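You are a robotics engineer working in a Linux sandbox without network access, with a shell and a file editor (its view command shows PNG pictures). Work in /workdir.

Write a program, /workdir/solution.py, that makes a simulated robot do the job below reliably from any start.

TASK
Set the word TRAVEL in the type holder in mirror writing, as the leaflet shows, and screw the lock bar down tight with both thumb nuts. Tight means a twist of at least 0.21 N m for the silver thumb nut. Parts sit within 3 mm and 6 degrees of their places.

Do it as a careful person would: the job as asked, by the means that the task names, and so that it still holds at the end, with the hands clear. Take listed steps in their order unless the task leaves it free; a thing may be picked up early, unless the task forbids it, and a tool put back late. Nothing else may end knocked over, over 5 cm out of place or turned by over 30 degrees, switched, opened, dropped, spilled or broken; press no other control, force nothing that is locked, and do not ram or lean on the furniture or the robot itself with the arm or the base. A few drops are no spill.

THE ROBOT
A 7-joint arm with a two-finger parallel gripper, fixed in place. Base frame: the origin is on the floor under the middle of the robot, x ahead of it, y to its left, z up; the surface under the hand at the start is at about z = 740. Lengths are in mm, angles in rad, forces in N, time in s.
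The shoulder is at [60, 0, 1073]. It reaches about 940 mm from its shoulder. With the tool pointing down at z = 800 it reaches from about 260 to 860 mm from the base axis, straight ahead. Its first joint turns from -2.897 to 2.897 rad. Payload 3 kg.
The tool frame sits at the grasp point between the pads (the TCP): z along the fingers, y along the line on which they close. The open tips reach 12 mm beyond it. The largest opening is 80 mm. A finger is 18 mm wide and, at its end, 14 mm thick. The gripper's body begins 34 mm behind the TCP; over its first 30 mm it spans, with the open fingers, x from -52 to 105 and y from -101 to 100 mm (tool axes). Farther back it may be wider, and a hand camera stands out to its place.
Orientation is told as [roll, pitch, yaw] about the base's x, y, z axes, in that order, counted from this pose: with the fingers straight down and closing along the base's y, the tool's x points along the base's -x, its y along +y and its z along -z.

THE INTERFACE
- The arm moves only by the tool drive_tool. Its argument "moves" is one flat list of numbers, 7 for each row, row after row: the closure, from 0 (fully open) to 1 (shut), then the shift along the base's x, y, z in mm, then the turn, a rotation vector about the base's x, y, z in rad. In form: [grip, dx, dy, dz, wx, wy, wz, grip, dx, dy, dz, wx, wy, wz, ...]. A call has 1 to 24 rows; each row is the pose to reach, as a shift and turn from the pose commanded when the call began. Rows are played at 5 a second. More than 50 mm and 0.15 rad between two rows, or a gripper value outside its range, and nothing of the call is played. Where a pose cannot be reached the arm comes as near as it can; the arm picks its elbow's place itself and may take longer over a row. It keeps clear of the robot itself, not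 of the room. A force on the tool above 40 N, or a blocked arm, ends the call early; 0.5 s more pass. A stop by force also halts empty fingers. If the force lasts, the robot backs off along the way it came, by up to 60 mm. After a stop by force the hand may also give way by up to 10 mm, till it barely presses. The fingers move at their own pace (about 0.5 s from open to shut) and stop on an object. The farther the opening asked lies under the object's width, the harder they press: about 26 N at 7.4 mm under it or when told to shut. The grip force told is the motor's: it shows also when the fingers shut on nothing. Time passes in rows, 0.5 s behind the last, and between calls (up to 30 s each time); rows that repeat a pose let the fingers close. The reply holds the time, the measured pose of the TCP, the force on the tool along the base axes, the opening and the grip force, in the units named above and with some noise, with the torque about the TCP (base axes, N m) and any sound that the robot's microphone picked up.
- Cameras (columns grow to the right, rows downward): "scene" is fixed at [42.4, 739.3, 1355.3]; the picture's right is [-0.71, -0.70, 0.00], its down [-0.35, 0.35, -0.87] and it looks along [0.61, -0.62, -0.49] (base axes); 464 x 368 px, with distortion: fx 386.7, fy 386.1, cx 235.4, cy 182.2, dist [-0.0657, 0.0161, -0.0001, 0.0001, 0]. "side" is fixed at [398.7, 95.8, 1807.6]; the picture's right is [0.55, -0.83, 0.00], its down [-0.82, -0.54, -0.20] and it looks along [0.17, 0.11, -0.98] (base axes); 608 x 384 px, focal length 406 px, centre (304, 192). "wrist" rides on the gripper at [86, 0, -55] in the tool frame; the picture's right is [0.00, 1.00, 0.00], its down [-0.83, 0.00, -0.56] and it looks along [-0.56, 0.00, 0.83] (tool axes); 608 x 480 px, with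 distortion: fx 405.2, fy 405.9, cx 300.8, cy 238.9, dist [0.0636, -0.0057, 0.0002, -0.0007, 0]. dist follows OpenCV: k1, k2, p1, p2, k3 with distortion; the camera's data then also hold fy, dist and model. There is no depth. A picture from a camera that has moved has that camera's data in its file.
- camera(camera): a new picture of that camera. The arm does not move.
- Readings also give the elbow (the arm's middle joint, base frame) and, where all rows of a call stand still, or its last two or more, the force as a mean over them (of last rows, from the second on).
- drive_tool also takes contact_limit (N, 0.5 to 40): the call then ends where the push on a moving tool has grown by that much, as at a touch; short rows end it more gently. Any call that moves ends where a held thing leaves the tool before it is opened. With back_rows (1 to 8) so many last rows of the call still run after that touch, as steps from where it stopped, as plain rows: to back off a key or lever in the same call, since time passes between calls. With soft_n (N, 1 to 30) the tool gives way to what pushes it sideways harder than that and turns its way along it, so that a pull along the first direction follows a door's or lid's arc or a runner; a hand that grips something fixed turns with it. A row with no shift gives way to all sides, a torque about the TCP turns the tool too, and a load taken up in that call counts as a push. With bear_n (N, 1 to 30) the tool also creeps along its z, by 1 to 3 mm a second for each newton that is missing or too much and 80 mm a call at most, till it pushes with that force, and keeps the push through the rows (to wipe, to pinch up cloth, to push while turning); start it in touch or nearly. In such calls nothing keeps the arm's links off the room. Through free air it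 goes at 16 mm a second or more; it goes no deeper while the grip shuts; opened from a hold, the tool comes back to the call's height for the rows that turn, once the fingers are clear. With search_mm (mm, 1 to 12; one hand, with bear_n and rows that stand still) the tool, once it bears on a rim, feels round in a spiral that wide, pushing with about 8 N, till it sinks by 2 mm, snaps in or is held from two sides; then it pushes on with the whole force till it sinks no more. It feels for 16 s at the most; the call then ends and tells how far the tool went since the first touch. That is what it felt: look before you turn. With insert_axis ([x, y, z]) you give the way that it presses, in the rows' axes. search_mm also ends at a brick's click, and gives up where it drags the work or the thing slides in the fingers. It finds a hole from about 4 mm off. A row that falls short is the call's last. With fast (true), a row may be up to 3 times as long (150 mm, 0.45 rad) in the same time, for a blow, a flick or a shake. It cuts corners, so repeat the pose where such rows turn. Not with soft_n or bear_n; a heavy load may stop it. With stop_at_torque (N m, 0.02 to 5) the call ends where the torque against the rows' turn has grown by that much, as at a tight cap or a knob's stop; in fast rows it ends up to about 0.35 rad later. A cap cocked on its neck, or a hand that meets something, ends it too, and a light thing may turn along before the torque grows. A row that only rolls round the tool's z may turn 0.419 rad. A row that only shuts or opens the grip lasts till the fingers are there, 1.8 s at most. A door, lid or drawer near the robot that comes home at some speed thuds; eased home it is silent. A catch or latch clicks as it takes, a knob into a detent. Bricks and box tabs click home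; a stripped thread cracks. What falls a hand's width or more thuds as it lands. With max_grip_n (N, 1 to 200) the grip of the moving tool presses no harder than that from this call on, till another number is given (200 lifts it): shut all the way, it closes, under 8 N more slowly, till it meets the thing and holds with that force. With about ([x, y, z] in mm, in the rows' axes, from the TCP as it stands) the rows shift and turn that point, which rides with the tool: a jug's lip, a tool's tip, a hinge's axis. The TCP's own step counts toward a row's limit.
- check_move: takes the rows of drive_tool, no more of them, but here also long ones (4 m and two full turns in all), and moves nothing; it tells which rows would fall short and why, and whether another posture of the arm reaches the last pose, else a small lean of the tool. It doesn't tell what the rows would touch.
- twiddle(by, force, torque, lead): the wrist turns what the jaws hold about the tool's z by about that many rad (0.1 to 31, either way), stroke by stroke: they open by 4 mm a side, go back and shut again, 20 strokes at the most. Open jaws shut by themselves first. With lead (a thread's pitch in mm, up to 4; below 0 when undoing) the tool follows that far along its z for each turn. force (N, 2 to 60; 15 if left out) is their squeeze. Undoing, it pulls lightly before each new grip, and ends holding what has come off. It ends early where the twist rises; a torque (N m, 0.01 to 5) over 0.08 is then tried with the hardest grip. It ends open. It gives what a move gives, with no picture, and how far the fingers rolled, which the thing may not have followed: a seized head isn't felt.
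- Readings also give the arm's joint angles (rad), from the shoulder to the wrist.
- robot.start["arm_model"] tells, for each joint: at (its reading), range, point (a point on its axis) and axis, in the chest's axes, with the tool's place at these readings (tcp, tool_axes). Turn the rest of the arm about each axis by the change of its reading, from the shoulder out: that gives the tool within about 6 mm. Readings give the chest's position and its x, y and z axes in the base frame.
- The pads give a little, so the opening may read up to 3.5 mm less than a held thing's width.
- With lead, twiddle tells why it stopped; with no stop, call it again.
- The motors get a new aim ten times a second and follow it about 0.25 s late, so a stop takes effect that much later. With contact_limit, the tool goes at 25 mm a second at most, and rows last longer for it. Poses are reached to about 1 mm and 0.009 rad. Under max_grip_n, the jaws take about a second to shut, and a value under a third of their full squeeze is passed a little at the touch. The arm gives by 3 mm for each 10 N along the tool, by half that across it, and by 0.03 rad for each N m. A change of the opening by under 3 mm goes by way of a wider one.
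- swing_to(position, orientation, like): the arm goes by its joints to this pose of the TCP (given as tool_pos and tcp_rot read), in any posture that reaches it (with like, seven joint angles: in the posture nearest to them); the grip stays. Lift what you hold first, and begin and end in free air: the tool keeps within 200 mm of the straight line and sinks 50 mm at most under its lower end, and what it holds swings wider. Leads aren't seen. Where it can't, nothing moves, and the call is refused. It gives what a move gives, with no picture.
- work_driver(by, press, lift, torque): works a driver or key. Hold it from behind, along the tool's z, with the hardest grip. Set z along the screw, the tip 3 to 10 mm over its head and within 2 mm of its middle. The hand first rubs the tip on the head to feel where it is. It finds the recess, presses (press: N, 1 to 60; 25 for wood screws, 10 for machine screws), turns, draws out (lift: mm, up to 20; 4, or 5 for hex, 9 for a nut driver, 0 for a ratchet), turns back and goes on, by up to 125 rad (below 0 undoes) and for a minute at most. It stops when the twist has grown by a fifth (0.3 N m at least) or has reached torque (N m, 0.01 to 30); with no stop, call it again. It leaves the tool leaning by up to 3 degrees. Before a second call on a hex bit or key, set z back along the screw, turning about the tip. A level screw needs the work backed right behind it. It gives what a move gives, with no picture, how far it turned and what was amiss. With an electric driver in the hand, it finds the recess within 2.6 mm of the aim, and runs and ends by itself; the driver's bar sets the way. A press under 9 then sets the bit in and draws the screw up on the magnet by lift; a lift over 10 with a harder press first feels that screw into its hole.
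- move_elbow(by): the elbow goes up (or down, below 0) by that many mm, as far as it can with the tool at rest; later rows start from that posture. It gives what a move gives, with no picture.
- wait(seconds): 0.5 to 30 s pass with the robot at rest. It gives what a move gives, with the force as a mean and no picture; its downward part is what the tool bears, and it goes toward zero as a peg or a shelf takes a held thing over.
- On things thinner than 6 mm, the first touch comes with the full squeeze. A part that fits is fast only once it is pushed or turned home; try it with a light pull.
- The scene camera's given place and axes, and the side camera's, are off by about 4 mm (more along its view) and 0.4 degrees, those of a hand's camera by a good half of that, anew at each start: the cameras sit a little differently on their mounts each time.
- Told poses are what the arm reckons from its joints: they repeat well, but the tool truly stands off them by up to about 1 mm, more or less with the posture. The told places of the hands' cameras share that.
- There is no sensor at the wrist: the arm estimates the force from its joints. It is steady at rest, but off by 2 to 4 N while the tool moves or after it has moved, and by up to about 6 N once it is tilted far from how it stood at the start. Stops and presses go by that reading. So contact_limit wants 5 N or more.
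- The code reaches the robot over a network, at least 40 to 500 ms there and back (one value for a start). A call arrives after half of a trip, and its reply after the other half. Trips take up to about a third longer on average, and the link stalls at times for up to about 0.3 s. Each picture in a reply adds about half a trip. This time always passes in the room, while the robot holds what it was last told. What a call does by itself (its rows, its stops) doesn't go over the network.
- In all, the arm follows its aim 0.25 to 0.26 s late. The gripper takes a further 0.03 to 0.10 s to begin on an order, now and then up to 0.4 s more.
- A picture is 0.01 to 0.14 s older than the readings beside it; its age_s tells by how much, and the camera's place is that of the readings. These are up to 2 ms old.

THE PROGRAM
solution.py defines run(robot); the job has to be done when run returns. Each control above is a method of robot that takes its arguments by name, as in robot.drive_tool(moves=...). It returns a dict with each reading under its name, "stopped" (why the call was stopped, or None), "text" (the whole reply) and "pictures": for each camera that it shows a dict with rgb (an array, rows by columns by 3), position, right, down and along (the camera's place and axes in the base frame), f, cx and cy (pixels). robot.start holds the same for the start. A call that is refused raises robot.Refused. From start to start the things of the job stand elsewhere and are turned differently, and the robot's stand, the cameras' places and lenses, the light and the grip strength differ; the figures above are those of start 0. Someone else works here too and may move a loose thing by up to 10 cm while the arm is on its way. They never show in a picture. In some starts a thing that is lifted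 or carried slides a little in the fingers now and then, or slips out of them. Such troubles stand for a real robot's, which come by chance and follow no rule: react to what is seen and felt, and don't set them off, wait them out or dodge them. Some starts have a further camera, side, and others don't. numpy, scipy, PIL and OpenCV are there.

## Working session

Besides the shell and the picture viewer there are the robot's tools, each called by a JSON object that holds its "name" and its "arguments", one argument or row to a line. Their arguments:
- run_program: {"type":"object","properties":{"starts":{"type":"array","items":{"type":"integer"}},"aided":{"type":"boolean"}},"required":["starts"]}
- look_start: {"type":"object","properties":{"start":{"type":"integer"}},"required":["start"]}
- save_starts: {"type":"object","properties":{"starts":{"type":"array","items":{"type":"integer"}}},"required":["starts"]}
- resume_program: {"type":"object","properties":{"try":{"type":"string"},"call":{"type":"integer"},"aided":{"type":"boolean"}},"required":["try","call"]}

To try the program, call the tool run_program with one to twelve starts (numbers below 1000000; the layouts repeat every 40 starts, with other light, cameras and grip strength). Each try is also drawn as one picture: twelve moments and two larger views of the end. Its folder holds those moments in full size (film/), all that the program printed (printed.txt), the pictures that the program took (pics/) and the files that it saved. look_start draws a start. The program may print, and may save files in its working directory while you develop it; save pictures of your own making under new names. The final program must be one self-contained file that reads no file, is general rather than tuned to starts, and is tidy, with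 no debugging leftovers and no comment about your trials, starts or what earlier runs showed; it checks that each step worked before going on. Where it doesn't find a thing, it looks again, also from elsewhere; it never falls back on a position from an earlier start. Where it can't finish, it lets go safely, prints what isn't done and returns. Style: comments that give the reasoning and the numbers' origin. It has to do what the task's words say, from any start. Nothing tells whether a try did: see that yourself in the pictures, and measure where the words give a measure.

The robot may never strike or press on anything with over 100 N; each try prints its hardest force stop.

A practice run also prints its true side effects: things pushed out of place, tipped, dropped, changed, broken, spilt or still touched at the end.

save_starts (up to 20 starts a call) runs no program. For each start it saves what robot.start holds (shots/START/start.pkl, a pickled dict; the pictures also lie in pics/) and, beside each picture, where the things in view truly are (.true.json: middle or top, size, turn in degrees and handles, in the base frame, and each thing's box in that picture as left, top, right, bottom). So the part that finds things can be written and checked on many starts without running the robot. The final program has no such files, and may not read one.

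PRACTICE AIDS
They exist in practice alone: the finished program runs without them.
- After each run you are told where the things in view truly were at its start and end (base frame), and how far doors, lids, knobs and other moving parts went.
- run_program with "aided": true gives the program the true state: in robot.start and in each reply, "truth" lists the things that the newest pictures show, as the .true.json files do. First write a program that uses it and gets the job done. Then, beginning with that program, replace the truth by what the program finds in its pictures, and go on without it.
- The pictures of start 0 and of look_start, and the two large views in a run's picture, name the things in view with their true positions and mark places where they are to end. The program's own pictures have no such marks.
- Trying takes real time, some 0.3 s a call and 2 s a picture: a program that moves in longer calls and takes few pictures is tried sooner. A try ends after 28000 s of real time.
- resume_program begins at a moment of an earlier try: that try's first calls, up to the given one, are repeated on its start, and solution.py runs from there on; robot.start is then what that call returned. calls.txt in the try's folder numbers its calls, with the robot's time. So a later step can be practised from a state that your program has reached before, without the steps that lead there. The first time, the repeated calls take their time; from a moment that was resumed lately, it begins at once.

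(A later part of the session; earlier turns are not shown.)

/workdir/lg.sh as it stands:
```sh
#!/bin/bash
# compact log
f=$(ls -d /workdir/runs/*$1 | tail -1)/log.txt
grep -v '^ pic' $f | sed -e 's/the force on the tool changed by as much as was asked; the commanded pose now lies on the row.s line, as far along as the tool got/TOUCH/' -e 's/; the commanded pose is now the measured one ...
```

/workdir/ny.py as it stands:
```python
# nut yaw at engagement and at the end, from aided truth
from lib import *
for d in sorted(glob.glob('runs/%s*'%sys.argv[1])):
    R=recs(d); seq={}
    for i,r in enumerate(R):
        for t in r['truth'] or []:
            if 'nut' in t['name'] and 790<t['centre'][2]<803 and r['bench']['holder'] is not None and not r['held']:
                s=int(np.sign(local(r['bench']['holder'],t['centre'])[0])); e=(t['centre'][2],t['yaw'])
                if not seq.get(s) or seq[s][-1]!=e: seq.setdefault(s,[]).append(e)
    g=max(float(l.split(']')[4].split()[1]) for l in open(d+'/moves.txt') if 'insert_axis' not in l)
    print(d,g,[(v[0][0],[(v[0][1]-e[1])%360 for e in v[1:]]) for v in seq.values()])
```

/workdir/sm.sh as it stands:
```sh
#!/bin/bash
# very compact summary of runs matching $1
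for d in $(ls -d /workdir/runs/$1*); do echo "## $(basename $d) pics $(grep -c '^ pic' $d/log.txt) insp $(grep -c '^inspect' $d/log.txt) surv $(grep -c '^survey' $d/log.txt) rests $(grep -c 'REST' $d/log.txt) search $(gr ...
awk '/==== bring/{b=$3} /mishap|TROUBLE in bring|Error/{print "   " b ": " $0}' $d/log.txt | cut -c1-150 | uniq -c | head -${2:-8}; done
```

{"name": "run_program", "arguments": {
  "starts": [78,42,43,44,45,48,51,59,65,66],
  "aided": true
}}

```text
start 78: the program ran to its end; ended at 1232 s after 796 calls; force stops 0; side effects: none; picture: runs/033_start78/film.png
truly, at the start (base frame, mm): brass letter v type middle [566.0, -9.0, 769.0], turned 113.0 degrees; brass letter e type middle [539.0, 43.0, 759.0], turned -148.0 degrees; brass letter t type middle [638.0, 253.0, 769.0], turned 66.0 degrees; brass letter a type middle [665.0, -90.0, 769.0], turned 77.0 degrees; brass letter l type middle [657.0, -243.0, 769.0], turned -113.0 degrees; brass letter r type middle [586.0, -67.0, 769.0], turned 92.0 degrees; lock bar middle [775.0, 70.0, 765.0], turned -90.0 degrees; silver thumb nut middle [580.0, 135.0, 757.0], turned -12.0 degrees; silver thumb nut middle [804.0, -81.0, 757.0], turned -175.0 degrees; brass letter f type middle [705.0, -120.0, 769.0], turned -90.0 degrees; type holder middle [665.0, 70.0, 776.0], turned -90.0 degrees
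truly, at the end (base frame, mm): brass letter v type middle [664.0, 83.0, 783.0], turned -90.0 degrees; brass letter e type middle [664.0, 107.0, 783.0], turned -90.0 degrees; brass letter t type middle [664.0, 9.0, 783.0], turned -90.0 degrees; brass letter a type middle [664.0, 58.0, 783.0], turned -90.0 degrees; brass letter l type middle [664.0, 131.0, 783.0], turned -90.0 degrees; brass letter r type middle [664.0, 34.0, 783.0], turned -90.0 degrees; lock bar middle [664.0, 70.0, 783.0], turned -90.0 degrees; silver thumb nut middle [664.0, -29.0, 793.0], turned 151.0 degrees; silver thumb nut middle [664.0, 171.0, 793.0], turned 34.0 degrees; type holder middle [664.0, 71.0, 776.0], turned -90.0 degrees; green project board middle [705.0, 70.0, 751.0], turned -90.0 degrees; brass letter f type middle [705.0, -120.0, 769.0], turned -90.0 degrees; brass letter k type middle [635.0, 320.0, 769.0], turned -90.0 degrees; journal title leaflet middle [974.0, 30.0, 873.0], turned -87.0 degrees
A thumb nut is down on the bar and bears a twist of 0.25 N m.
A thumb nut is down on the bar and bears a twist of 0.28 N m.
TRAVEL is set, and both thumb nuts hold the lock bar down tight.

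start 42: the program ran to its end; ended at 1762 s after 1021 calls; force stops 0; side effects: none; picture: runs/033_start42/film.png
truly, at the start (base frame, mm): brass letter v type middle [696.0, 487.0, 750.0], turned 93.0 degrees; brass letter e type middle [822.0, 35.0, 769.0], turned -9.0 degrees; brass letter t type middle [787.0, 309.0, 769.0], turned -15.0 degrees; brass letter a type middle [542.0, -70.0, 759.0], turned -8.0 degrees; brass letter l type middle [863.0, -57.0, 758.0], turned -91.0 degrees; brass letter r type middle [841.0, -20.0, 769.0], turned -137.0 degrees; lock bar middle [775.0, 120.0, 765.0], turned -90.0 degrees; silver thumb nut middle [583.0, 66.0, 757.0], turned -98.0 degrees; silver thumb nut middle [633.0, -112.0, 757.0], turned 140.0 degrees; brass letter f type middle [705.0, -70.0, 769.0], turned -90.0 degrees; type holder middle [665.0, 120.0, 776.0], turned -90.0 degrees; green project board middle [705.0, 120.0, 751.0], turned -90.0 degrees
truly, at the end (base frame, mm): brass letter v type middle [664.0, 132.0, 783.0], turned -90.0 degrees; brass letter e type middle [664.0, 156.0, 783.0], turned -90.0 degrees; brass letter t type middle [664.0, 58.0, 783.0], turned -90.0 degrees; brass letter a type middle [664.0, 107.0, 783.0], turned -90.0 degrees; brass letter l type middle [664.0, 181.0, 783.0], turned -90.0 degrees; brass letter r type middle [664.0, 84.0, 783.0], turned -90.0 degrees; lock bar middle [664.0, 120.0, 783.0], turned -90.0 degrees; silver thumb nut middle [664.0, 20.0, 793.0], turned 105.0 degrees; silver thumb nut middle [664.0, 220.0, 793.0], turned 5.0 degrees; type holder middle [664.0, 120.0, 776.0], turned -90.0 degrees; green project board middle [705.0, 120.0, 751.0], turned -90.0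 degrees; brass letter f type middle [705.0, -70.0, 769.0], turned -90.0 degrees; brass letter k type middle [635.0, 370.0, 769.0], turned -90.0 degrees; journal title leaflet middle [970.0, 120.0, 873.0], turned -90.0 degrees
A thumb nut is down on the bar and bears a twist of 0.25 N m.
A thumb nut is down on the bar and bears a twist of 0.28 N m.
TRAVEL is set, and both thumb nuts hold the lock bar down tight.

start 43: the program ran to its end; ended at 1569 s after 915 calls; force stops 0; side effects: none; picture: runs/033_start43/film.png
truly, at the start (base frame, mm): brass letter v type middle [623.0, 313.0, 769.0], turned 151.0 degrees; brass letter e type middle [722.0, 324.0, 769.0], turned 58.0 degrees; brass letter t type middle [629.0, 260.0, 769.0], turned 14.0 degrees; brass letter a type middle [516.0, -3.0, 769.0], turned 95.0 degrees; brass letter l type middle [732.0, -163.0, 769.0], turned 121.0 degrees; brass letter r type middle [478.0, -94.0, 750.0], turned -31.0 degrees; lock bar middle [725.0, 70.0, 765.0], turned -90.0 degrees; silver thumb nut middle [505.0, 175.0, 749.0], turned 38.0 degrees; silver thumb nut middle [503.0, -223.0, 749.0], turned -20.0 degrees; type holder middle [615.0, 70.0, 776.0], turned -90.0 degrees; green project board middle [655.0, 70.0, 751.0], turned -90.0 degrees; brass letter f type middle [655.0, -120.0, 769.0], turned -90.0 degrees; brass letter k type middle [585.0, 320.0, 769.0], turned -90.0 degrees
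truly, at the end (base frame, mm): brass letter v type middle [615.0, 82.0, 783.0], turned -90.0 degrees; brass letter e type middle [615.0, 108.0, 783.0], turned -90.0 degrees; brass letter t type middle [615.0, 9.0, 783.0], turned -90.0 degrees; brass letter a type middle [615.0, 58.0, 783.0], turned -90.0 degrees; brass letter l type middle [615.0, 131.0, 783.0], turned -90.0 degrees; brass letter r type middle [615.0, 34.0, 783.0], turned -90.0 degrees; lock bar middle [615.0, 70.0, 783.0], turned -90.0 degrees; silver thumb nut middle [615.0, -30.0, 793.0], turned 129.0 degrees; silver thumb nut middle [615.0, 170.0, 793.0], turned -63.0 degrees; type holder middle [615.0, 70.0, 776.0], turned -90.0 degrees; green project board middle [655.0, 70.0, 751.0], turned -90.0 degrees; brass letter f type middle [655.0, -120.0, 769.0], turned -90.0 degrees; brass letter k type middle [585.0, 320.0, 769.0], turned -90.0 degrees; journal title leaflet middle [924.0, 70.0, 873.0], turned -93.0 degrees
A thumb nut is down on the bar and bears a twist of 0.28 N m.
A thumb nut is down on the bar and bears a twist of 0.28 N m.
TRAVEL is set, and both thumb nuts hold the lock bar down tight.

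start 44: the program ran to its end; ended at 1782 s after 1027 calls; force stops 0; side effects: none; picture: runs/033_start44/film.png
truly, at the start (base frame, mm): brass letter v type middle [531.0, 205.0, 750.0], turned -20.0 degrees; brass letter e type middle [812.0, 288.0, 769.0], turned 138.0 degrees; brass letter t type middle [733.0, 105.0, 769.0], turned -177.0 degrees; brass letter a type middle [576.0, 99.0, 769.0], turned 112.0 degrees; brass letter l type middle [652.0, -361.0, 750.0], turned 89.0 degrees; brass letter r type middle [605.0, -309.0, 769.0], turned 61.0 degrees; lock bar middle [775.0, 20.0, 765.0], turned -90.0 degrees; silver thumb nut middle [558.0, 11.0, 752.0], turned 144.0 degrees; silver thumb nut middle [652.0, -283.0, 757.0], turned 9.0 degrees; brass letter f type middle [705.0, -170.0, 769.0], turned -90.0 degrees; type holder middle [665.0, 20.0, 776.0], turned -90.0 degrees; green project board middle [705.0, 20.0, 751.0], turned -90.0 degrees
truly, at the end (base frame, mm): brass letter v type middle [666.0, 32.0, 783.0], turned -90.0 degrees; brass letter e type middle [666.0, 57.0, 783.0], turned -90.0 degrees; brass letter t type middle [666.0, -41.0, 783.0], turned -90.0 degrees; brass letter a type middle [666.0, 8.0, 783.0], turned -90.0 degrees; brass letter l type middle [666.0, 81.0, 783.0], turned -90.0 degrees; brass letter r type middle [666.0, -17.0, 783.0], turned -90.0 degrees; lock bar middle [666.0, 21.0, 783.0], turned 90.0 degrees; silver thumb nut middle [666.0, 120.0, 793.0], turned -134.0 degrees; silver thumb nut middle [666.0, -80.0, 793.0], turned -140.0 degrees; type holder middle [666.0, 20.0, 776.0], turned -90.0 degrees; green project board middle [706.0, 20.0, 751.0], turned -90.0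 degrees; brass letter f type middle [706.0, -170.0, 769.0], turned -90.0 degrees; brass letter k type middle [636.0, 270.0, 769.0], turned -90.0 degrees; journal title leaflet middle [975.0, 43.0, 873.0], turned -88.0 degrees
A thumb nut is down on the bar and bears a twist of 0.28 N m.
A thumb nut is down on the bar and bears a twist of 0.28 N m.
TRAVEL is set, and both thumb nuts hold the lock bar down tight.

start 45: the program ran to its end; ended at 2284 s after 1077 calls; force stops 0; side effects: none; picture: runs/033_start45/film.png
truly, at the start (base frame, mm): brass letter v type middle [814.0, 350.0, 758.0], turned 90.0 degrees; brass letter e type middle [605.0, 455.0, 769.0], turned 176.0 degrees; brass letter t type middle [709.0, 481.0, 769.0], turned 96.0 degrees; brass letter a type middle [497.0, -44.0, 759.0], turned -33.0 degrees; brass letter l type middle [529.0, -121.0, 769.0], turned -127.0 degrees; brass letter r type middle [475.0, 110.0, 750.0], turned -10.0 degrees; lock bar middle [725.0, 170.0, 765.0], turned -90.0 degrees; silver thumb nut middle [503.0, 279.0, 749.0], turned -116.0 degrees; silver thumb nut middle [790.0, 174.0, 757.0], turned -20.0 degrees; type holder middle [615.0, 170.0, 776.0], turned -90.0 degrees; green project board middle [655.0, 170.0, 751.0], turned -90.0 degrees; brass letter f type middle [655.0, -20.0, 769.0], turned -90.0 degrees; brass letter k type middle [585.0, 420.0, 769.0], turned -90.0 degrees
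truly, at the end (base frame, mm): brass letter v type middle [614.0, 182.0, 783.0], turned -90.0 degrees; brass letter e type middle [614.0, 206.0, 783.0], turned -90.0 degrees; brass letter t type middle [614.0, 108.0, 783.0], turned -90.0 degrees; brass letter a type middle [614.0, 157.0, 783.0], turned -90.0 degrees; brass letter l type middle [614.0, 231.0, 783.0], turned -90.0 degrees; brass letter r type middle [614.0, 133.0, 783.0], turned -90.0 degrees; lock bar middle [614.0, 170.0, 783.0], turned -90.0 degrees; silver thumb nut middle [614.0, 270.0, 793.0], turned 6.0 degrees; silver thumb nut middle [614.0, 70.0, 793.0], turned -157.0 degrees; type holder middle [614.0, 170.0, 776.0], turned -90.0 degrees; green project board middle [654.0, 170.0, 751.0], turned -90.0 degrees; brass letter f type middle [654.0, -20.0, 769.0], turned -90.0 degrees; brass letter k type middle [584.0, 420.0, 769.0], turned -90.0 degrees; journal title leaflet middle [920.0, 170.0, 873.0], turned -90.0 degrees
A thumb nut is down on the bar and bears a twist of 0.28 N m.
A thumb nut is down on the bar and bears a twist of 0.28 N m.
TRAVEL is set, and both thumb nuts hold the lock bar down tight.

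start 48: the program ran to its end; ended at 1513 s after 917 calls; force stops 1, the hardest at 40 N; side effects: none; picture: runs/033_start48/film.png
truly, at the start (base frame, mm): brass letter v type middle [569.0, 204.0, 769.0], turned -71.0 degrees; brass letter e type middle [729.0, 125.0, 769.0], turned -135.0 degrees; brass letter t type middle [782.0, 278.0, 769.0], turned 71.0 degrees; brass letter a type middle [656.0, -278.0, 769.0], turned -11.0 degrees; brass letter l type middle [599.0, -238.0, 769.0], turned 142.0 degrees; brass letter r type middle [612.0, -188.0, 769.0], turned -74.0 degrees; lock bar middle [775.0, 20.0, 765.0], turned -90.0 degrees; silver thumb nut middle [721.0, 298.0, 757.0], turned 18.0 degrees; silver thumb nut middle [657.0, -328.0, 751.0], turned -59.0 degrees; type holder middle [665.0, 20.0, 776.0], turned -90.0 degrees; green project board middle [705.0, 20.0, 751.0], turned -90.0 degrees; brass letter f type middle [705.0, -170.0, 769.0], turned -90.0 degrees; brass letter k type middle [635.0, 270.0, 769.0], turned -90.0 degrees
truly, at the end (base frame, mm): brass letter v type middle [665.0, 33.0, 783.0], turned -90.0 degrees; brass letter e type middle [665.0, 57.0, 783.0], turned -90.0 degrees; brass letter t type middle [665.0, -41.0, 783.0], turned -90.0 degrees; brass letter a type middle [664.0, 8.0, 783.0], turned -90.0 degrees; brass letter l type middle [665.0, 81.0, 783.0], turned -90.0 degrees; brass letter r type middle [665.0, -16.0, 783.0], turned -90.0 degrees; lock bar middle [664.0, 21.0, 783.0], turned 90.0 degrees; silver thumb nut middle [664.0, -80.0, 793.0], turned -135.0 degrees; silver thumb nut middle [665.0, 120.0, 793.0], turned -53.0 degrees; type holder middle [665.0, 20.0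, 776.0], turned -90.0 degrees; green project board middle [705.0, 20.0, 751.0], turned -90.0 degrees; brass letter f type middle [705.0, -170.0, 769.0], turned -90.0 degrees; brass letter k type middle [635.0, 270.0, 769.0], turned -90.0 degrees; journal title leaflet middle [971.0, 15.0, 873.0], turned -87.0 degrees
A thumb nut is down on the bar and bears a twist of 0.28 N m.
A thumb nut is down on the bar and bears a twist of 0.28 N m.
TRAVEL is set, and both thumb nuts hold the lock bar down tight.

start 51: the program ran to its end; ended at 1942 s after 1049 calls; force stops 0; side effects: none; picture: runs/033_start51/film.png
truly, at the start (base frame, mm): brass letter v type middle [519.0, 287.0, 769.0], turned -29.0 degrees; brass letter e type middle [670.0, 378.0, 769.0], turned 22.0 degrees; brass letter t type middle [814.0, 134.0, 758.0], turned -78.0 degrees; brass letter a type middle [698.0, -182.0, 769.0], turned -130.0 degrees; brass letter l type middle [759.0, -150.0, 769.0], turned -160.0 degrees; brass letter r type middle [504.0, -213.0, 759.0], turned -7.0 degrees; lock bar middle [725.0, 70.0, 765.0], turned -90.0 degrees; silver thumb nut middle [641.0, 233.0, 757.0], turned -79.0 degrees; silver thumb nut middle [496.0, -135.0, 747.0], turned -162.0 degrees; type holder middle [615.0, 70.0, 776.0], turned -90.0 degrees; green project board middle [655.0, 70.0, 751.0], turned -90.0 degrees; brass letter f type middle [655.0, -120.0, 769.0], turned -90.0 degrees; brass letter k type middle [585.0, 320.0, 769.0], turned -90.0 degrees
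truly, at the end (base frame, mm): brass letter v type middle [614.0, 82.0, 783.0], turned -90.0 degrees; brass letter e type middle [614.0, 107.0, 783.0], turned -90.0 degrees; brass letter t type middle [614.0, 9.0, 783.0], turned -90.0 degrees; brass letter a type middle [614.0, 58.0, 783.0], turned -90.0 degrees; brass letter l type middle [614.0, 131.0, 783.0], turned -90.0 degrees; brass letter r type middle [614.0, 33.0, 783.0], turned -90.0 degrees; lock bar middle [614.0, 71.0, 783.0], turned -90.0 degrees; silver thumb nut middle [614.0, -30.0, 793.0], turned -125.0 degrees; silver thumb nut middle [615.0, 170.0, 793.0], turned 90.0 degrees; type holder middle [614.0, 70.0, 776.0], turned -90.0 degrees; green project board middle [655.0, 70.0, 751.0], turned -90.0 degrees; brass letter f type middle [655.0, -120.0, 769.0], turned -90.0 degrees; brass letter k type middle [585.0, 320.0, 769.0], turned -90.0 degrees; journal title leaflet middle [924.0, 75.0, 873.0], turned -90.0 degrees
A thumb nut is down on the bar and bears a twist of 0.28 N m.
A thumb nut is down on the bar and bears a twist of 0.28 N m.
TRAVEL is set, and both thumb nuts hold the lock bar down tight.

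start 59: the program ran to its end; ended at 1377 s after 844 calls; force stops 0; side effects: none; picture: runs/033_start59/film.png
truly, at the start (base frame, mm): brass letter v type middle [786.0, 225.0, 769.0], turned 125.0 degrees; brass letter e type middle [597.0, 46.0, 769.0], turned 58.0 degrees; brass letter t type middle [613.0, 373.0, 769.0], turned -3.0 degrees; brass letter a type middle [838.0, 20.0, 769.0], turned 121.0 degrees; brass letter l type middle [840.0, -131.0, 769.0], turned 60.0 degrees; brass letter r type middle [760.0, -238.0, 769.0], turned -71.0 degrees; lock bar middle [775.0, 70.0, 765.0], turned -90.0 degrees; silver thumb nut middle [555.0, 198.0, 751.0], turned 92.0 degrees; silver thumb nut middle [833.0, 154.0, 757.0], turned -175.0 degrees; brass letter k type middle [635.0, 320.0, 769.0], turned -90.0 degrees
truly, at the end (base frame, mm): brass letter v type middle [665.0, 82.0, 783.0], turned -90.0 degrees; brass letter e type middle [665.0, 107.0, 783.0], turned -90.0 degrees; brass letter t type middle [666.0, 9.0, 783.0], turned -90.0 degrees; brass letter a type middle [665.0, 58.0, 783.0], turned -90.0 degrees; brass letter l type middle [665.0, 131.0, 783.0], turned -90.0 degrees; brass letter r type middle [665.0, 33.0, 783.0], turned -90.0 degrees; lock bar middle [665.0, 70.0, 783.0], turned -89.0 degrees; silver thumb nut middle [665.0, 170.0, 793.0], turned -171.0 degrees; silver thumb nut middle [666.0, -30.0, 793.0], turned -4.0 degrees; type holder middle [665.0, 70.0, 776.0], turned -90.0 degrees; green project board middle [706.0, 70.0, 751.0], turned -90.0 degrees; brass letter f type middle [706.0, -120.0, 769.0], turned -90.0 degrees; brass letter k type middle [636.0, 320.0, 769.0], turned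 -90.0 degrees; journal title leaflet middle [976.0, 49.0, 873.0], turned -88.0 degrees
A thumb nut is down on the bar and bears a twist of 0.28 N m.
A thumb nut is down on the bar and bears a twist of 0.28 N m.
TRAVEL is set, and both thumb nuts hold the lock bar down tight.

start 65: the program ran to its end; ended at 1755 s after 993 calls; force stops 0; side effects: none; picture: runs/033_start65/film.png
truly, at the start (base frame, mm): brass letter v type middle [583.0, 517.0, 769.0], turned 24.0 degrees; brass letter e type middle [361.0, 602.0, 769.0], turned -135.0 degrees; brass letter t type middle [474.0, 722.0, 769.0], turned 68.0 degrees; brass letter a type middle [486.0, 433.0, 769.0], turned 24.0 degrees; brass letter l type middle [573.0, 323.0, 769.0], turned 106.0 degrees; brass letter r type middle [576.0, 217.0, 750.0], turned 132.0 degrees; lock bar middle [569.0, 597.0, 765.0], turned -45.0 degrees; silver thumb nut middle [267.0, 591.0, 751.0], turned 13.0 degrees; silver thumb nut middle [773.0, 357.0, 757.0], turned 88.0 degrees; type holder middle [491.0, 520.0, 776.0], turned -45.0 degrees; brass letter f type middle [654.0, 414.0, 769.0], turned -45.0 degrees; green project board middle [520.0, 548.0, 751.0], turned -45.0 degrees; brass letter k type middle [293.0, 675.0, 769.0], turned -45.0 degrees
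truly, at the end (base frame, mm): brass letter v type middle [482.0, 532.0, 783.0], turned -47.0 degrees; brass letter e type middle [466.0, 549.0, 783.0], turned -47.0 degrees; brass letter t type middle [533.0, 478.0, 783.0], turned -47.0 degrees; brass letter a type middle [499.0, 514.0, 783.0], turned -47.0 degrees; brass letter l type middle [449.0, 567.0, 783.0], turned -48.0 degrees; brass letter r type middle [516.0, 496.0, 783.0], turned -47.0 degrees; lock bar middle [491.0, 522.0, 783.0], turned -47.0 degrees; silver thumb nut middle [559.0, 450.0, 793.0], turned 96.0 degrees; silver thumb nut middle [423.0, 596.0, 793.0], turned 77.0 degrees; type holder middle [491.0, 523.0, 776.0], turned -47.0 degrees; green project board middle [521.0, 550.0, 751.0], turned -45.0 degrees; brass letter f type middle [655.0, 415.0, 769.0], turned -45.0 degrees; brass letter k type middle [295.0, 677.0, 769.0], turned -45.0 degrees; journal title leaflet middle [758.0, 682.0, 873.0], turned -44.0 degrees
A thumb nut is down on the bar and bears a twist of 0.28 N m.
A thumb nut is down on the bar and bears a twist of 0.28 N m.
TRAVEL is set, and both thumb nuts hold the lock bar down tight.

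start 66: the program ran to its end; ended at 1555 s after 898 calls; force stops 0; side effects: none; picture: runs/033_start66/film.png
truly, at the start (base frame, mm): brass letter v type middle [734.0, 228.0, 769.0], turned -142.0 degrees; brass letter e type middle [773.0, -186.0, 769.0], turned 49.0 degrees; brass letter t type middle [541.0, -72.0, 769.0], turned -180.0 degrees; brass letter a type middle [692.0, -400.0, 769.0], turned -169.0 degrees; brass letter l type middle [677.0, -6.0, 769.0], turned -112.0 degrees; brass letter r type middle [650.0, -402.0, 769.0], turned 98.0 degrees; lock bar middle [725.0, -80.0, 765.0], turned -90.0 degrees; silver thumb nut middle [547.0, -123.0, 757.0], turned -68.0 degrees; silver thumb nut middle [505.0, -329.0, 749.0], turned -69.0 degrees; type holder middle [615.0, -80.0, 776.0], turned -90.0 degrees; green project board middle [655.0, -80.0, 751.0], turned -90.0 degrees; brass letter f type middle [655.0, -270.0, 769.0], turned -90.0 degrees; brass letter k type middle [585.0, 170.0, 769.0], turned -90.0 degrees
truly, at the end (base frame, mm): brass letter v type middle [613.0, -67.0, 783.0], turned -89.0 degrees; brass letter e type middle [612.0, -43.0, 783.0], turned -89.0 degrees; brass letter t type middle [614.0, -141.0, 783.0], turned -89.0 degrees; brass letter a type middle [613.0, -92.0, 783.0], turned -89.0 degrees; brass letter l type middle [612.0, -18.0, 783.0], turned -89.0 degrees; brass letter r type middle [613.0, -116.0, 783.0], turned -89.0 degrees; lock bar middle [613.0, -79.0, 783.0], turned 91.0 degrees; silver thumb nut middle [614.0, -179.0, 793.0], turned 136.0 degrees; silver thumb nut middle [611.0, 21.0, 793.0], turned 157.0 degrees; type holder middle [613.0, -79.0, 776.0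], turned -89.0 degrees; green project board middle [655.0, -80.0, 751.0], turned -90.0 degrees; brass letter f type middle [655.0, -270.0, 769.0], turned -90.0 degrees; brass letter k type middle [585.0, 170.0, 769.0], turned -90.0 degrees; journal title leaflet middle [920.0, -62.0, 873.0], turned -88.0 degrees
A thumb nut is down on the bar and bears a twist of 0.28 N m.
A thumb nut is down on the bar and bears a twist of 0.28 N m.
TRAVEL is set, and both thumb nuts hold the lock bar down tight.
```

```bash
cd /workdir; ./sm.sh 033; python ny.py 033; for s in 44 48 66; do echo "### $s"; ./lg.sh 033_start$s 200 | awk '/bring bar/{f=1} /bring nut/{f=0} f' | grep -v "holder\|update" | cut -c1-170; done; ./lg.sh 033_start48 400 | grep -i -B6 -A3 "force" | grep -i -B6 -A3 "above\|40 N\|FORCE " | cut -c1-330 | head -30
```

```text
## 033_start42 pics 99 insp 16 surv 1 rests 7 search 6 strokes 84 cpu 168.9
      1    T: mishap: the hand did not get there (stopped in row 12: the held thing left the tool; the commanded pose is now the measured one)
      1    L: mishap: the hand did not get there (stopped in row 12: the held thing left the tool; the commanded pose is now the measured one)
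      1    bar: mishap: the hand did not get there (stopped in row 1: the held thing left the tool; the commanded pose is now the measured one)
## 033_start43 pics 80 insp 11 surv 1 rests 4 search 3 strokes 82 cpu 130.0
      1    R: mishap: the hand did not get there (stopped in row 19: the held thing left the tool; the commanded pose is now the measured one)
      1    L: mishap: the hand did not get there (stopped in row 11: the held thing left the tool; the commanded pose is now the measured one)
## 033_start44 pics 110 insp 23 surv 1 rests 10 search 0 strokes 82 cpu 222.2
      1    L: mishap: the grip on type L failed
## 033_start45 pics 118 insp 21 surv 2 rests 9 search 6 strokes 82 cpu 201.2
      1    R: mishap: the hand did not get there (stopped in row 15: the held thing left the tool; the commanded pose is now the measured one)
      1    R: mishap: the hand did not get there (stopped in row 1: the held thing left the tool; the commanded pose is now the measured one)
      1    V: mishap: the hand did not get there (stopped in row 1: the held thing left the tool; the commanded pose is now the measured one)
## 033_start48 pics 81 insp 9 surv 1 rests 3 search 3 strokes 83 cpu 134.7
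      2    T: mishap: the hand did not get there (stopped in row 7: the held thing left the tool; the commanded pose is now the measured one)
      1    T: mishap: type T slipped out of the fingers
      1    nut: mishap: the grip on the nut failed
## 033_start51 pics 110 insp 21 surv 1 rests 7 search 5 strokes 82 cpu 190.0
      1    R: mishap: the hand did not get there (stopped in row 9: the held thing left the tool; the commanded pose is now the measured one)
      1    E: mishap: the hand did not get there (stopped in row 15: the held thing left the tool; the commanded pose is now the measured one)
      1    nut: mishap: the hand did not get there (stopped in row 12: the held thing left the tool; the commanded pose is now the measured one)
## 033_start59 pics 67 insp 8 surv 1 rests 2 search 4 strokes 83 cpu 99.06
## 033_start65 pics 97 insp 11 surv 2 rests 4 search 4 strokes 84 cpu 140.8
      1    T: mishap: the hand did not get there (stopped in row 8: the held thing left the tool; the commanded pose is now the measured one)
      1    A: mishap: the hand did not get there (stopped in row 2: the held thing left the tool; the commanded pose is now the measured one)
      1    bar: mishap: the hand did not get there (stopped in row 1: the held thing left the tool; the commanded pose is now the measured one)
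      1    nut: mishap: the nut slid sideways between the fingers
## 033_start66 pics 73 insp 8 surv 1 rests 3 search 8 strokes 82 cpu 122.5
      1    nut: mishap: the hand did not get there (stopped in row 15: the held thing left the tool; the commanded pose is now the measured one)
## 033_start78 pics 62 insp 3 surv 2 rests 0 search 3 strokes 83 cpu 78.91
runs/033_start42 24.0 [(799.0, [68.0]), (799.0, [70.0])]
runs/033_start43 22.2 [(799.0, [66.0]), (799.0, [71.0])]
runs/033_start44 37.9 [(799.0, [74.0]), (799.0, [81.0])]
runs/033_start45 44.9 [(799.0, [74.0]), (799.0, [78.0])]
runs/033_start48 22.8 [(799.0, [69.0, 68.0]), (799.0, [71.0])]
runs/033_start51 25.9 [(799.0, [73.0]), (799.0, [75.0])]
runs/033_start59 28.1 [(799.0, [73.0, 72.0]), (799.0, [73.0])]
runs/033_start65 29.9 [(799.0, [75.0, 77.0, 76.0]), (799.0, [79.0])]
runs/033_start66 44.9 [(799.0, [67.0, 66.0, 65.0]), (799.0, [75.0])]
runs/033_start78 20.8 [(799.0, [67.0]), (799.0, [64.0])]
### 44
==== bring bar
plan 0.1s bar@[774.8 19.3 764. ] t0 y90 s0.0 k 340 final at [ 0. 0. 10.5] lean 0->0 cost 0.8 [634.233 0.767 -1.542]
hold [-0. 0.763 -0.213 0.005 0.002 -0.002] 0.61 opening 33.5
 off [ 0.033 0.024 -0.126 -0.004 -0.004 -0.003]
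 #449 drive_tool {'contact_limit': 5} | stopped in row 22: TOUCH | time: 940.4 ; tool_pos: [664.8, 21.0, 791.9] ; ft_force: [-0.1, -0.1, 2.1] ; torque: [-0.05, -0.1, 0.03
 down [-0.061 0.034 -1.926 0.003 -0.002 0.004]
 in_place the bar [ 0.967 -0.047 -0.737 0. -0.003 -0.004] 0.99 
### 48
==== bring bar
plan 0.2s bar@[775.2 20.7 764.5] t0 y90 s0.0 k 340 final at [ 0. 0. 10.5] lean 0->0 cost 0.6 [634.425 0.768 -1.544]
hold [ 0.627 0.475 1.522 0. -0.001 0.001] 0.7 opening 33.6
 off [ 0.418 0.024 -0.15 -0.001 -0.002 -0.004]
 #286 drive_tool {'contact_limit': 5} | stopped in row 7: TOUCH | time: 533.0 ; tool_pos: [664.8, 22.1, 811.6] ; ft_force: [0.6, -0.6, -0.7] ; torque: [0.01, -0.29, -0.02
 down [ 0.588 0.307 -20.149 -0.003 -0. -0.004]
 #287 drive_tool {'bear_n': 8, 'search_mm': 3, 'insert_axis': [0, 0, -1]} | stopped in row 5: it sank and bears again, or is held from two sides | time: 537.6 ; tool_pos:
 search [-0.981 -0.068 -0.648 0.004 -0.008 -0.005]
 in_place the bar [ 1.113 -0.276 -0.729 0. -0.004 0.001] 0.99 
### 66
==== bring bar
plan 0.2s bar@[725.4 -78.5 765. ] t0 y90 s0.0 k 1040 final at [ 0. 0. 10.5] lean 0->0 cost 0.6 [589.563 0.653 1.452]
hold [-0.247 -0.741 0.022 0.001 0. 0.002] 0.51 opening 32.9
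 off [-0.212 -1.288 -2.078 0.002 0.001 0. ]
 #245 drive_tool {'contact_limit': 5} | stopped in row 14: TOUCH | time: 472.0 ; tool_pos: [614.5, -80.1, 801.3] ; ft_force: [1.4, 0.3, 1.3] ; torque: [-0.22, 0.16, 0.09]
 down [ -0.097 -0.594 -10.879 0.001 0.001 0.002]
 #246 drive_tool {'bear_n': 8, 'search_mm': 3, 'insert_axis': [0, 0, -1]} | stopped in row 5: it sank and bears again, or is held from two sides | time: 481.2 ; tool_pos:
 search [-0.911 -0.194 -4.881 0.009 0. 0.001]
 #247 drive_tool {'contact_limit': 6} | stopped in row 4: TOUCH | time: 482.6 ; tool_pos: [614.1, -79.3, 795.3] ; ft_force: [-0.4, 0.7, 2.4] ; torque: [-0.12, 0.05, 0.14]
 on [-0.911 -0.194 -4.881 0.009 0. 0.001]
hold [ 0.185 -0.174 -0.859 0. 0.003 0. ] 0.58 opening 32.9
 off [ 0.147 -0.772 0.231 0.001 0.006 -0.001]
 #255 drive_tool {'contact_limit': 5} | stopped in row 15: TOUCH | time: 497.0 ; tool_pos: [614.3, -79.3, 798.8] ; ft_force: [1.1, 2.6, -0.3] ; torque: [-0.42, 0.19, 0.42
 down [ 0.138 -0.877 -10.268 -0.003 0.004 -0.001]
 #256 drive_tool {'bear_n': 8, 'search_mm': 3, 'insert_axis': [0, 0, -1]} | stopped in row 5: it sank and bears again, or is held from two sides | time: 502.1 ; tool_pos:
 search [ 0.544 -2.374 -6.668 -0.003 0.001 -0.001]
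 #257 drive_tool {'contact_limit': 6} | stopped in row 3: TOUCH | time: 503.4 ; tool_pos: [615.7, -79.6, 795.2] ; ft_force: [0.1, 1.1, 1.6] ; torque: [-0.38, 0.09, 0.28] 
 on [ 0.444 -2.274 -6.668 -0.003 0.001 -0.001]
hold [-1.45 0.982 7.719 0.001 -0. -0. ] 0.65 opening 32.9
 off [-0.359 -0.094 0.534 -0.002 0.001 -0.001]
 #265 drive_tool {'contact_limit': 5} | stopped in row 8: TOUCH | time: 516.4 ; tool_pos: [614.7, -80.9, 815.2] ; ft_force: [-2.3, 2.2, -0.1] ; torque: [-0.32, -0.2, 0.18
 down [ -0.668 0.011 -17.866 -0.002 0.001 -0.001]
 #266 drive_tool {'bear_n': 8, 'search_mm': 4, 'insert_axis': [0, 0, -1]} | None | time: 534.8 ; tool_pos: [615.8, -78.9, 794.7] ; ft_force: [-10.0, -7.4, 9.3] ; mean for
 search [-2.655 -1.099 2.635 0.002 0.01 0.004]
 in_place the bar [ 0.028 0.348 -0.473 -0. -0.001 -0.002] 0.9 
hold [ 0.312 0.397 0.095 -0. 0.001 0.001] 0.97 opening 16.0
holder [ 0.261 -0.076 -0.103 -0. -0. 0. ] 1.0
 #133 drive_tool {'contact_limit': 6} | stopped in row 2: the held thing left the tool | time: 272.6 ; tool_pos: [665.2, -40.1, 815.2] ; ft_force: [-1.9, -0.9, 1.1] ; torque: [0.23, -0.26, -0.06] ; gripper_width: 0.0 ; grasp_force: 17.3
 off [-0.049 0.309 -2.284 0. -0.001 -0.005]
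 #134 drive_tool {'contact_limit': 5} | stopped in row 3: TOUCH | time: 273.9 ; tool_pos: [665.3, -40.0, 815.2] ; ft_force: [-1.6, -0.1, 0.7] ; torque: [0.18, -0.38, -0.02] ; gripper_width: 0.0 ; grasp_force: 17.8
 down [ -2.127 0.371 -19.359 0. -0.001 -0.005]
 #135 drive_tool {'bear_n': 8, 'search_mm': 3, 'insert_axis': [0, 0, -1]} | stopped in row 5: the force on the tool passed its limit at 40 N (the readings are from after the stop) | time: 281.1 ; tool_pos: [661.5, -41.6, 815.1] ; ft_force: [-0.9, -2.1, 1.8] ; mean force: [-0.75, 0.51, 8.25] ; torque: [0.36, -0.14, -0.06] ; gripp
 search [ -3.72 -3.421 -19.046 -0.006 0.001 -0.005]
mishap: type T slipped out of the fingers
 update [30, 31] 2.7s ['+T@[664.8 -40.2 782.7] t0 y-89 s1.5'] [] doubts [('N', 688, 133, 764)]
--
 update [33, 34] 1.0s ['F@[ 705.4 -169.1 768.7] t0 y-90 s1.7', 'R@[ 612.4 -187.1 768.6] t0 y-74 s2.1', 'L@[ 599.5 -237.2 768.6] t0 y143 s2.2', 'A@[ 656.3 -277.1 768.8] t0 y-11 s2.2'] [] doubts [('N', 688, 133, 764)]
plan 0.1s R@[ 612.4 -187.1 768.6] t0 y-74 s2.1 k 212 final at [ 0. 0. 32.5] lean 0->0 cost 0.1 [502.11 0.485 0.964]
 update [35] 0.6s ['F@[ 705.4 -169.3 768.6] t0 y-90 s1.7', 'R@[ 612.3 -187.4 768.7] t0 y-74 s2.3', 'L@[ 599.4 -237.3 768.7] t0 y142 s1.6', 'A@[ 656.2 -277.3 768.8] t0 y-10 s2.2'] [] doubts [('N', 688, 133, 764)]
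hold [ 0.128 0.74 0.132 0.001 -0.001 -0. ] 0.92 opening 16.0
holder [ 0.232 0.137 -0.072 -0. 0. -0.001] 1.0
 off [ 0.358 -0.172 -0.27 0.007 0.006 -0.003]
 #172 drive_tool {'contact_limit': 5} | stopped in row 16: TOUCH | time: 340.6 ; tool_pos: [665.4, -16.1, 795.8] ; ft_force: [0.4, -2.3, 2.0] ; torque: [0.25, -0.22, -0.02] ; gripper_width: 16.0 ; grasp_force: 22.0 ; stops so far: 1, the hardest at 40 N
 down [ 0.061 0.429 0.329 0.001 -0.001 -0.003]
holder [-0.008 0.042 0.167 -0. -0. 0. ] 0.96
 in_place type R [ 0.103 0.291 -0.316 -0.002 -0.002 0. ] 0.94 ('R', np.float64(2.3367443010702913))
--
==== bring bar
plan 0.2s bar@[775.2 20.7 764.5] t0 y90 s0.0 k 340 final at [ 0. 0. 10.5] lean 0->0 cost 0.6 [634.425 0.768 -1.544]
 update [52] 2.0s ['bar@[774.9 20.8 764.3] t0 y90 s0.0'] [] doubts [('N', 688, 133, 764), ('N', 633, -307, 764), ('N', 793, 91, 764)]
hold [ 0.627 0.475 1.522 0. -0.001 0.001] 0.7 opening 33.6
holder [-1.326 0.179 0.282 -0. 0. -0.004] 0.88
 off [ 0.418 0.024 -0.15 -0.001 -0.002 -0.004]
 #286 drive_tool {'contact_limit': 5} | stopped in row 7: TOUCH | time: 533.0 ; tool_pos: [664.8, 22.1, 811.6] ; ft_force: [0.6, -0.6, -0.7] ; torque: [0.01, -0.29, -0.02] ; gripper_width: 33.6 ; grasp_force: 21.9 ; stops so far: 1, the hardest at 40 N
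 down [ 0.588 0.307 -20.149 -0.003 -0. -0.004]
```

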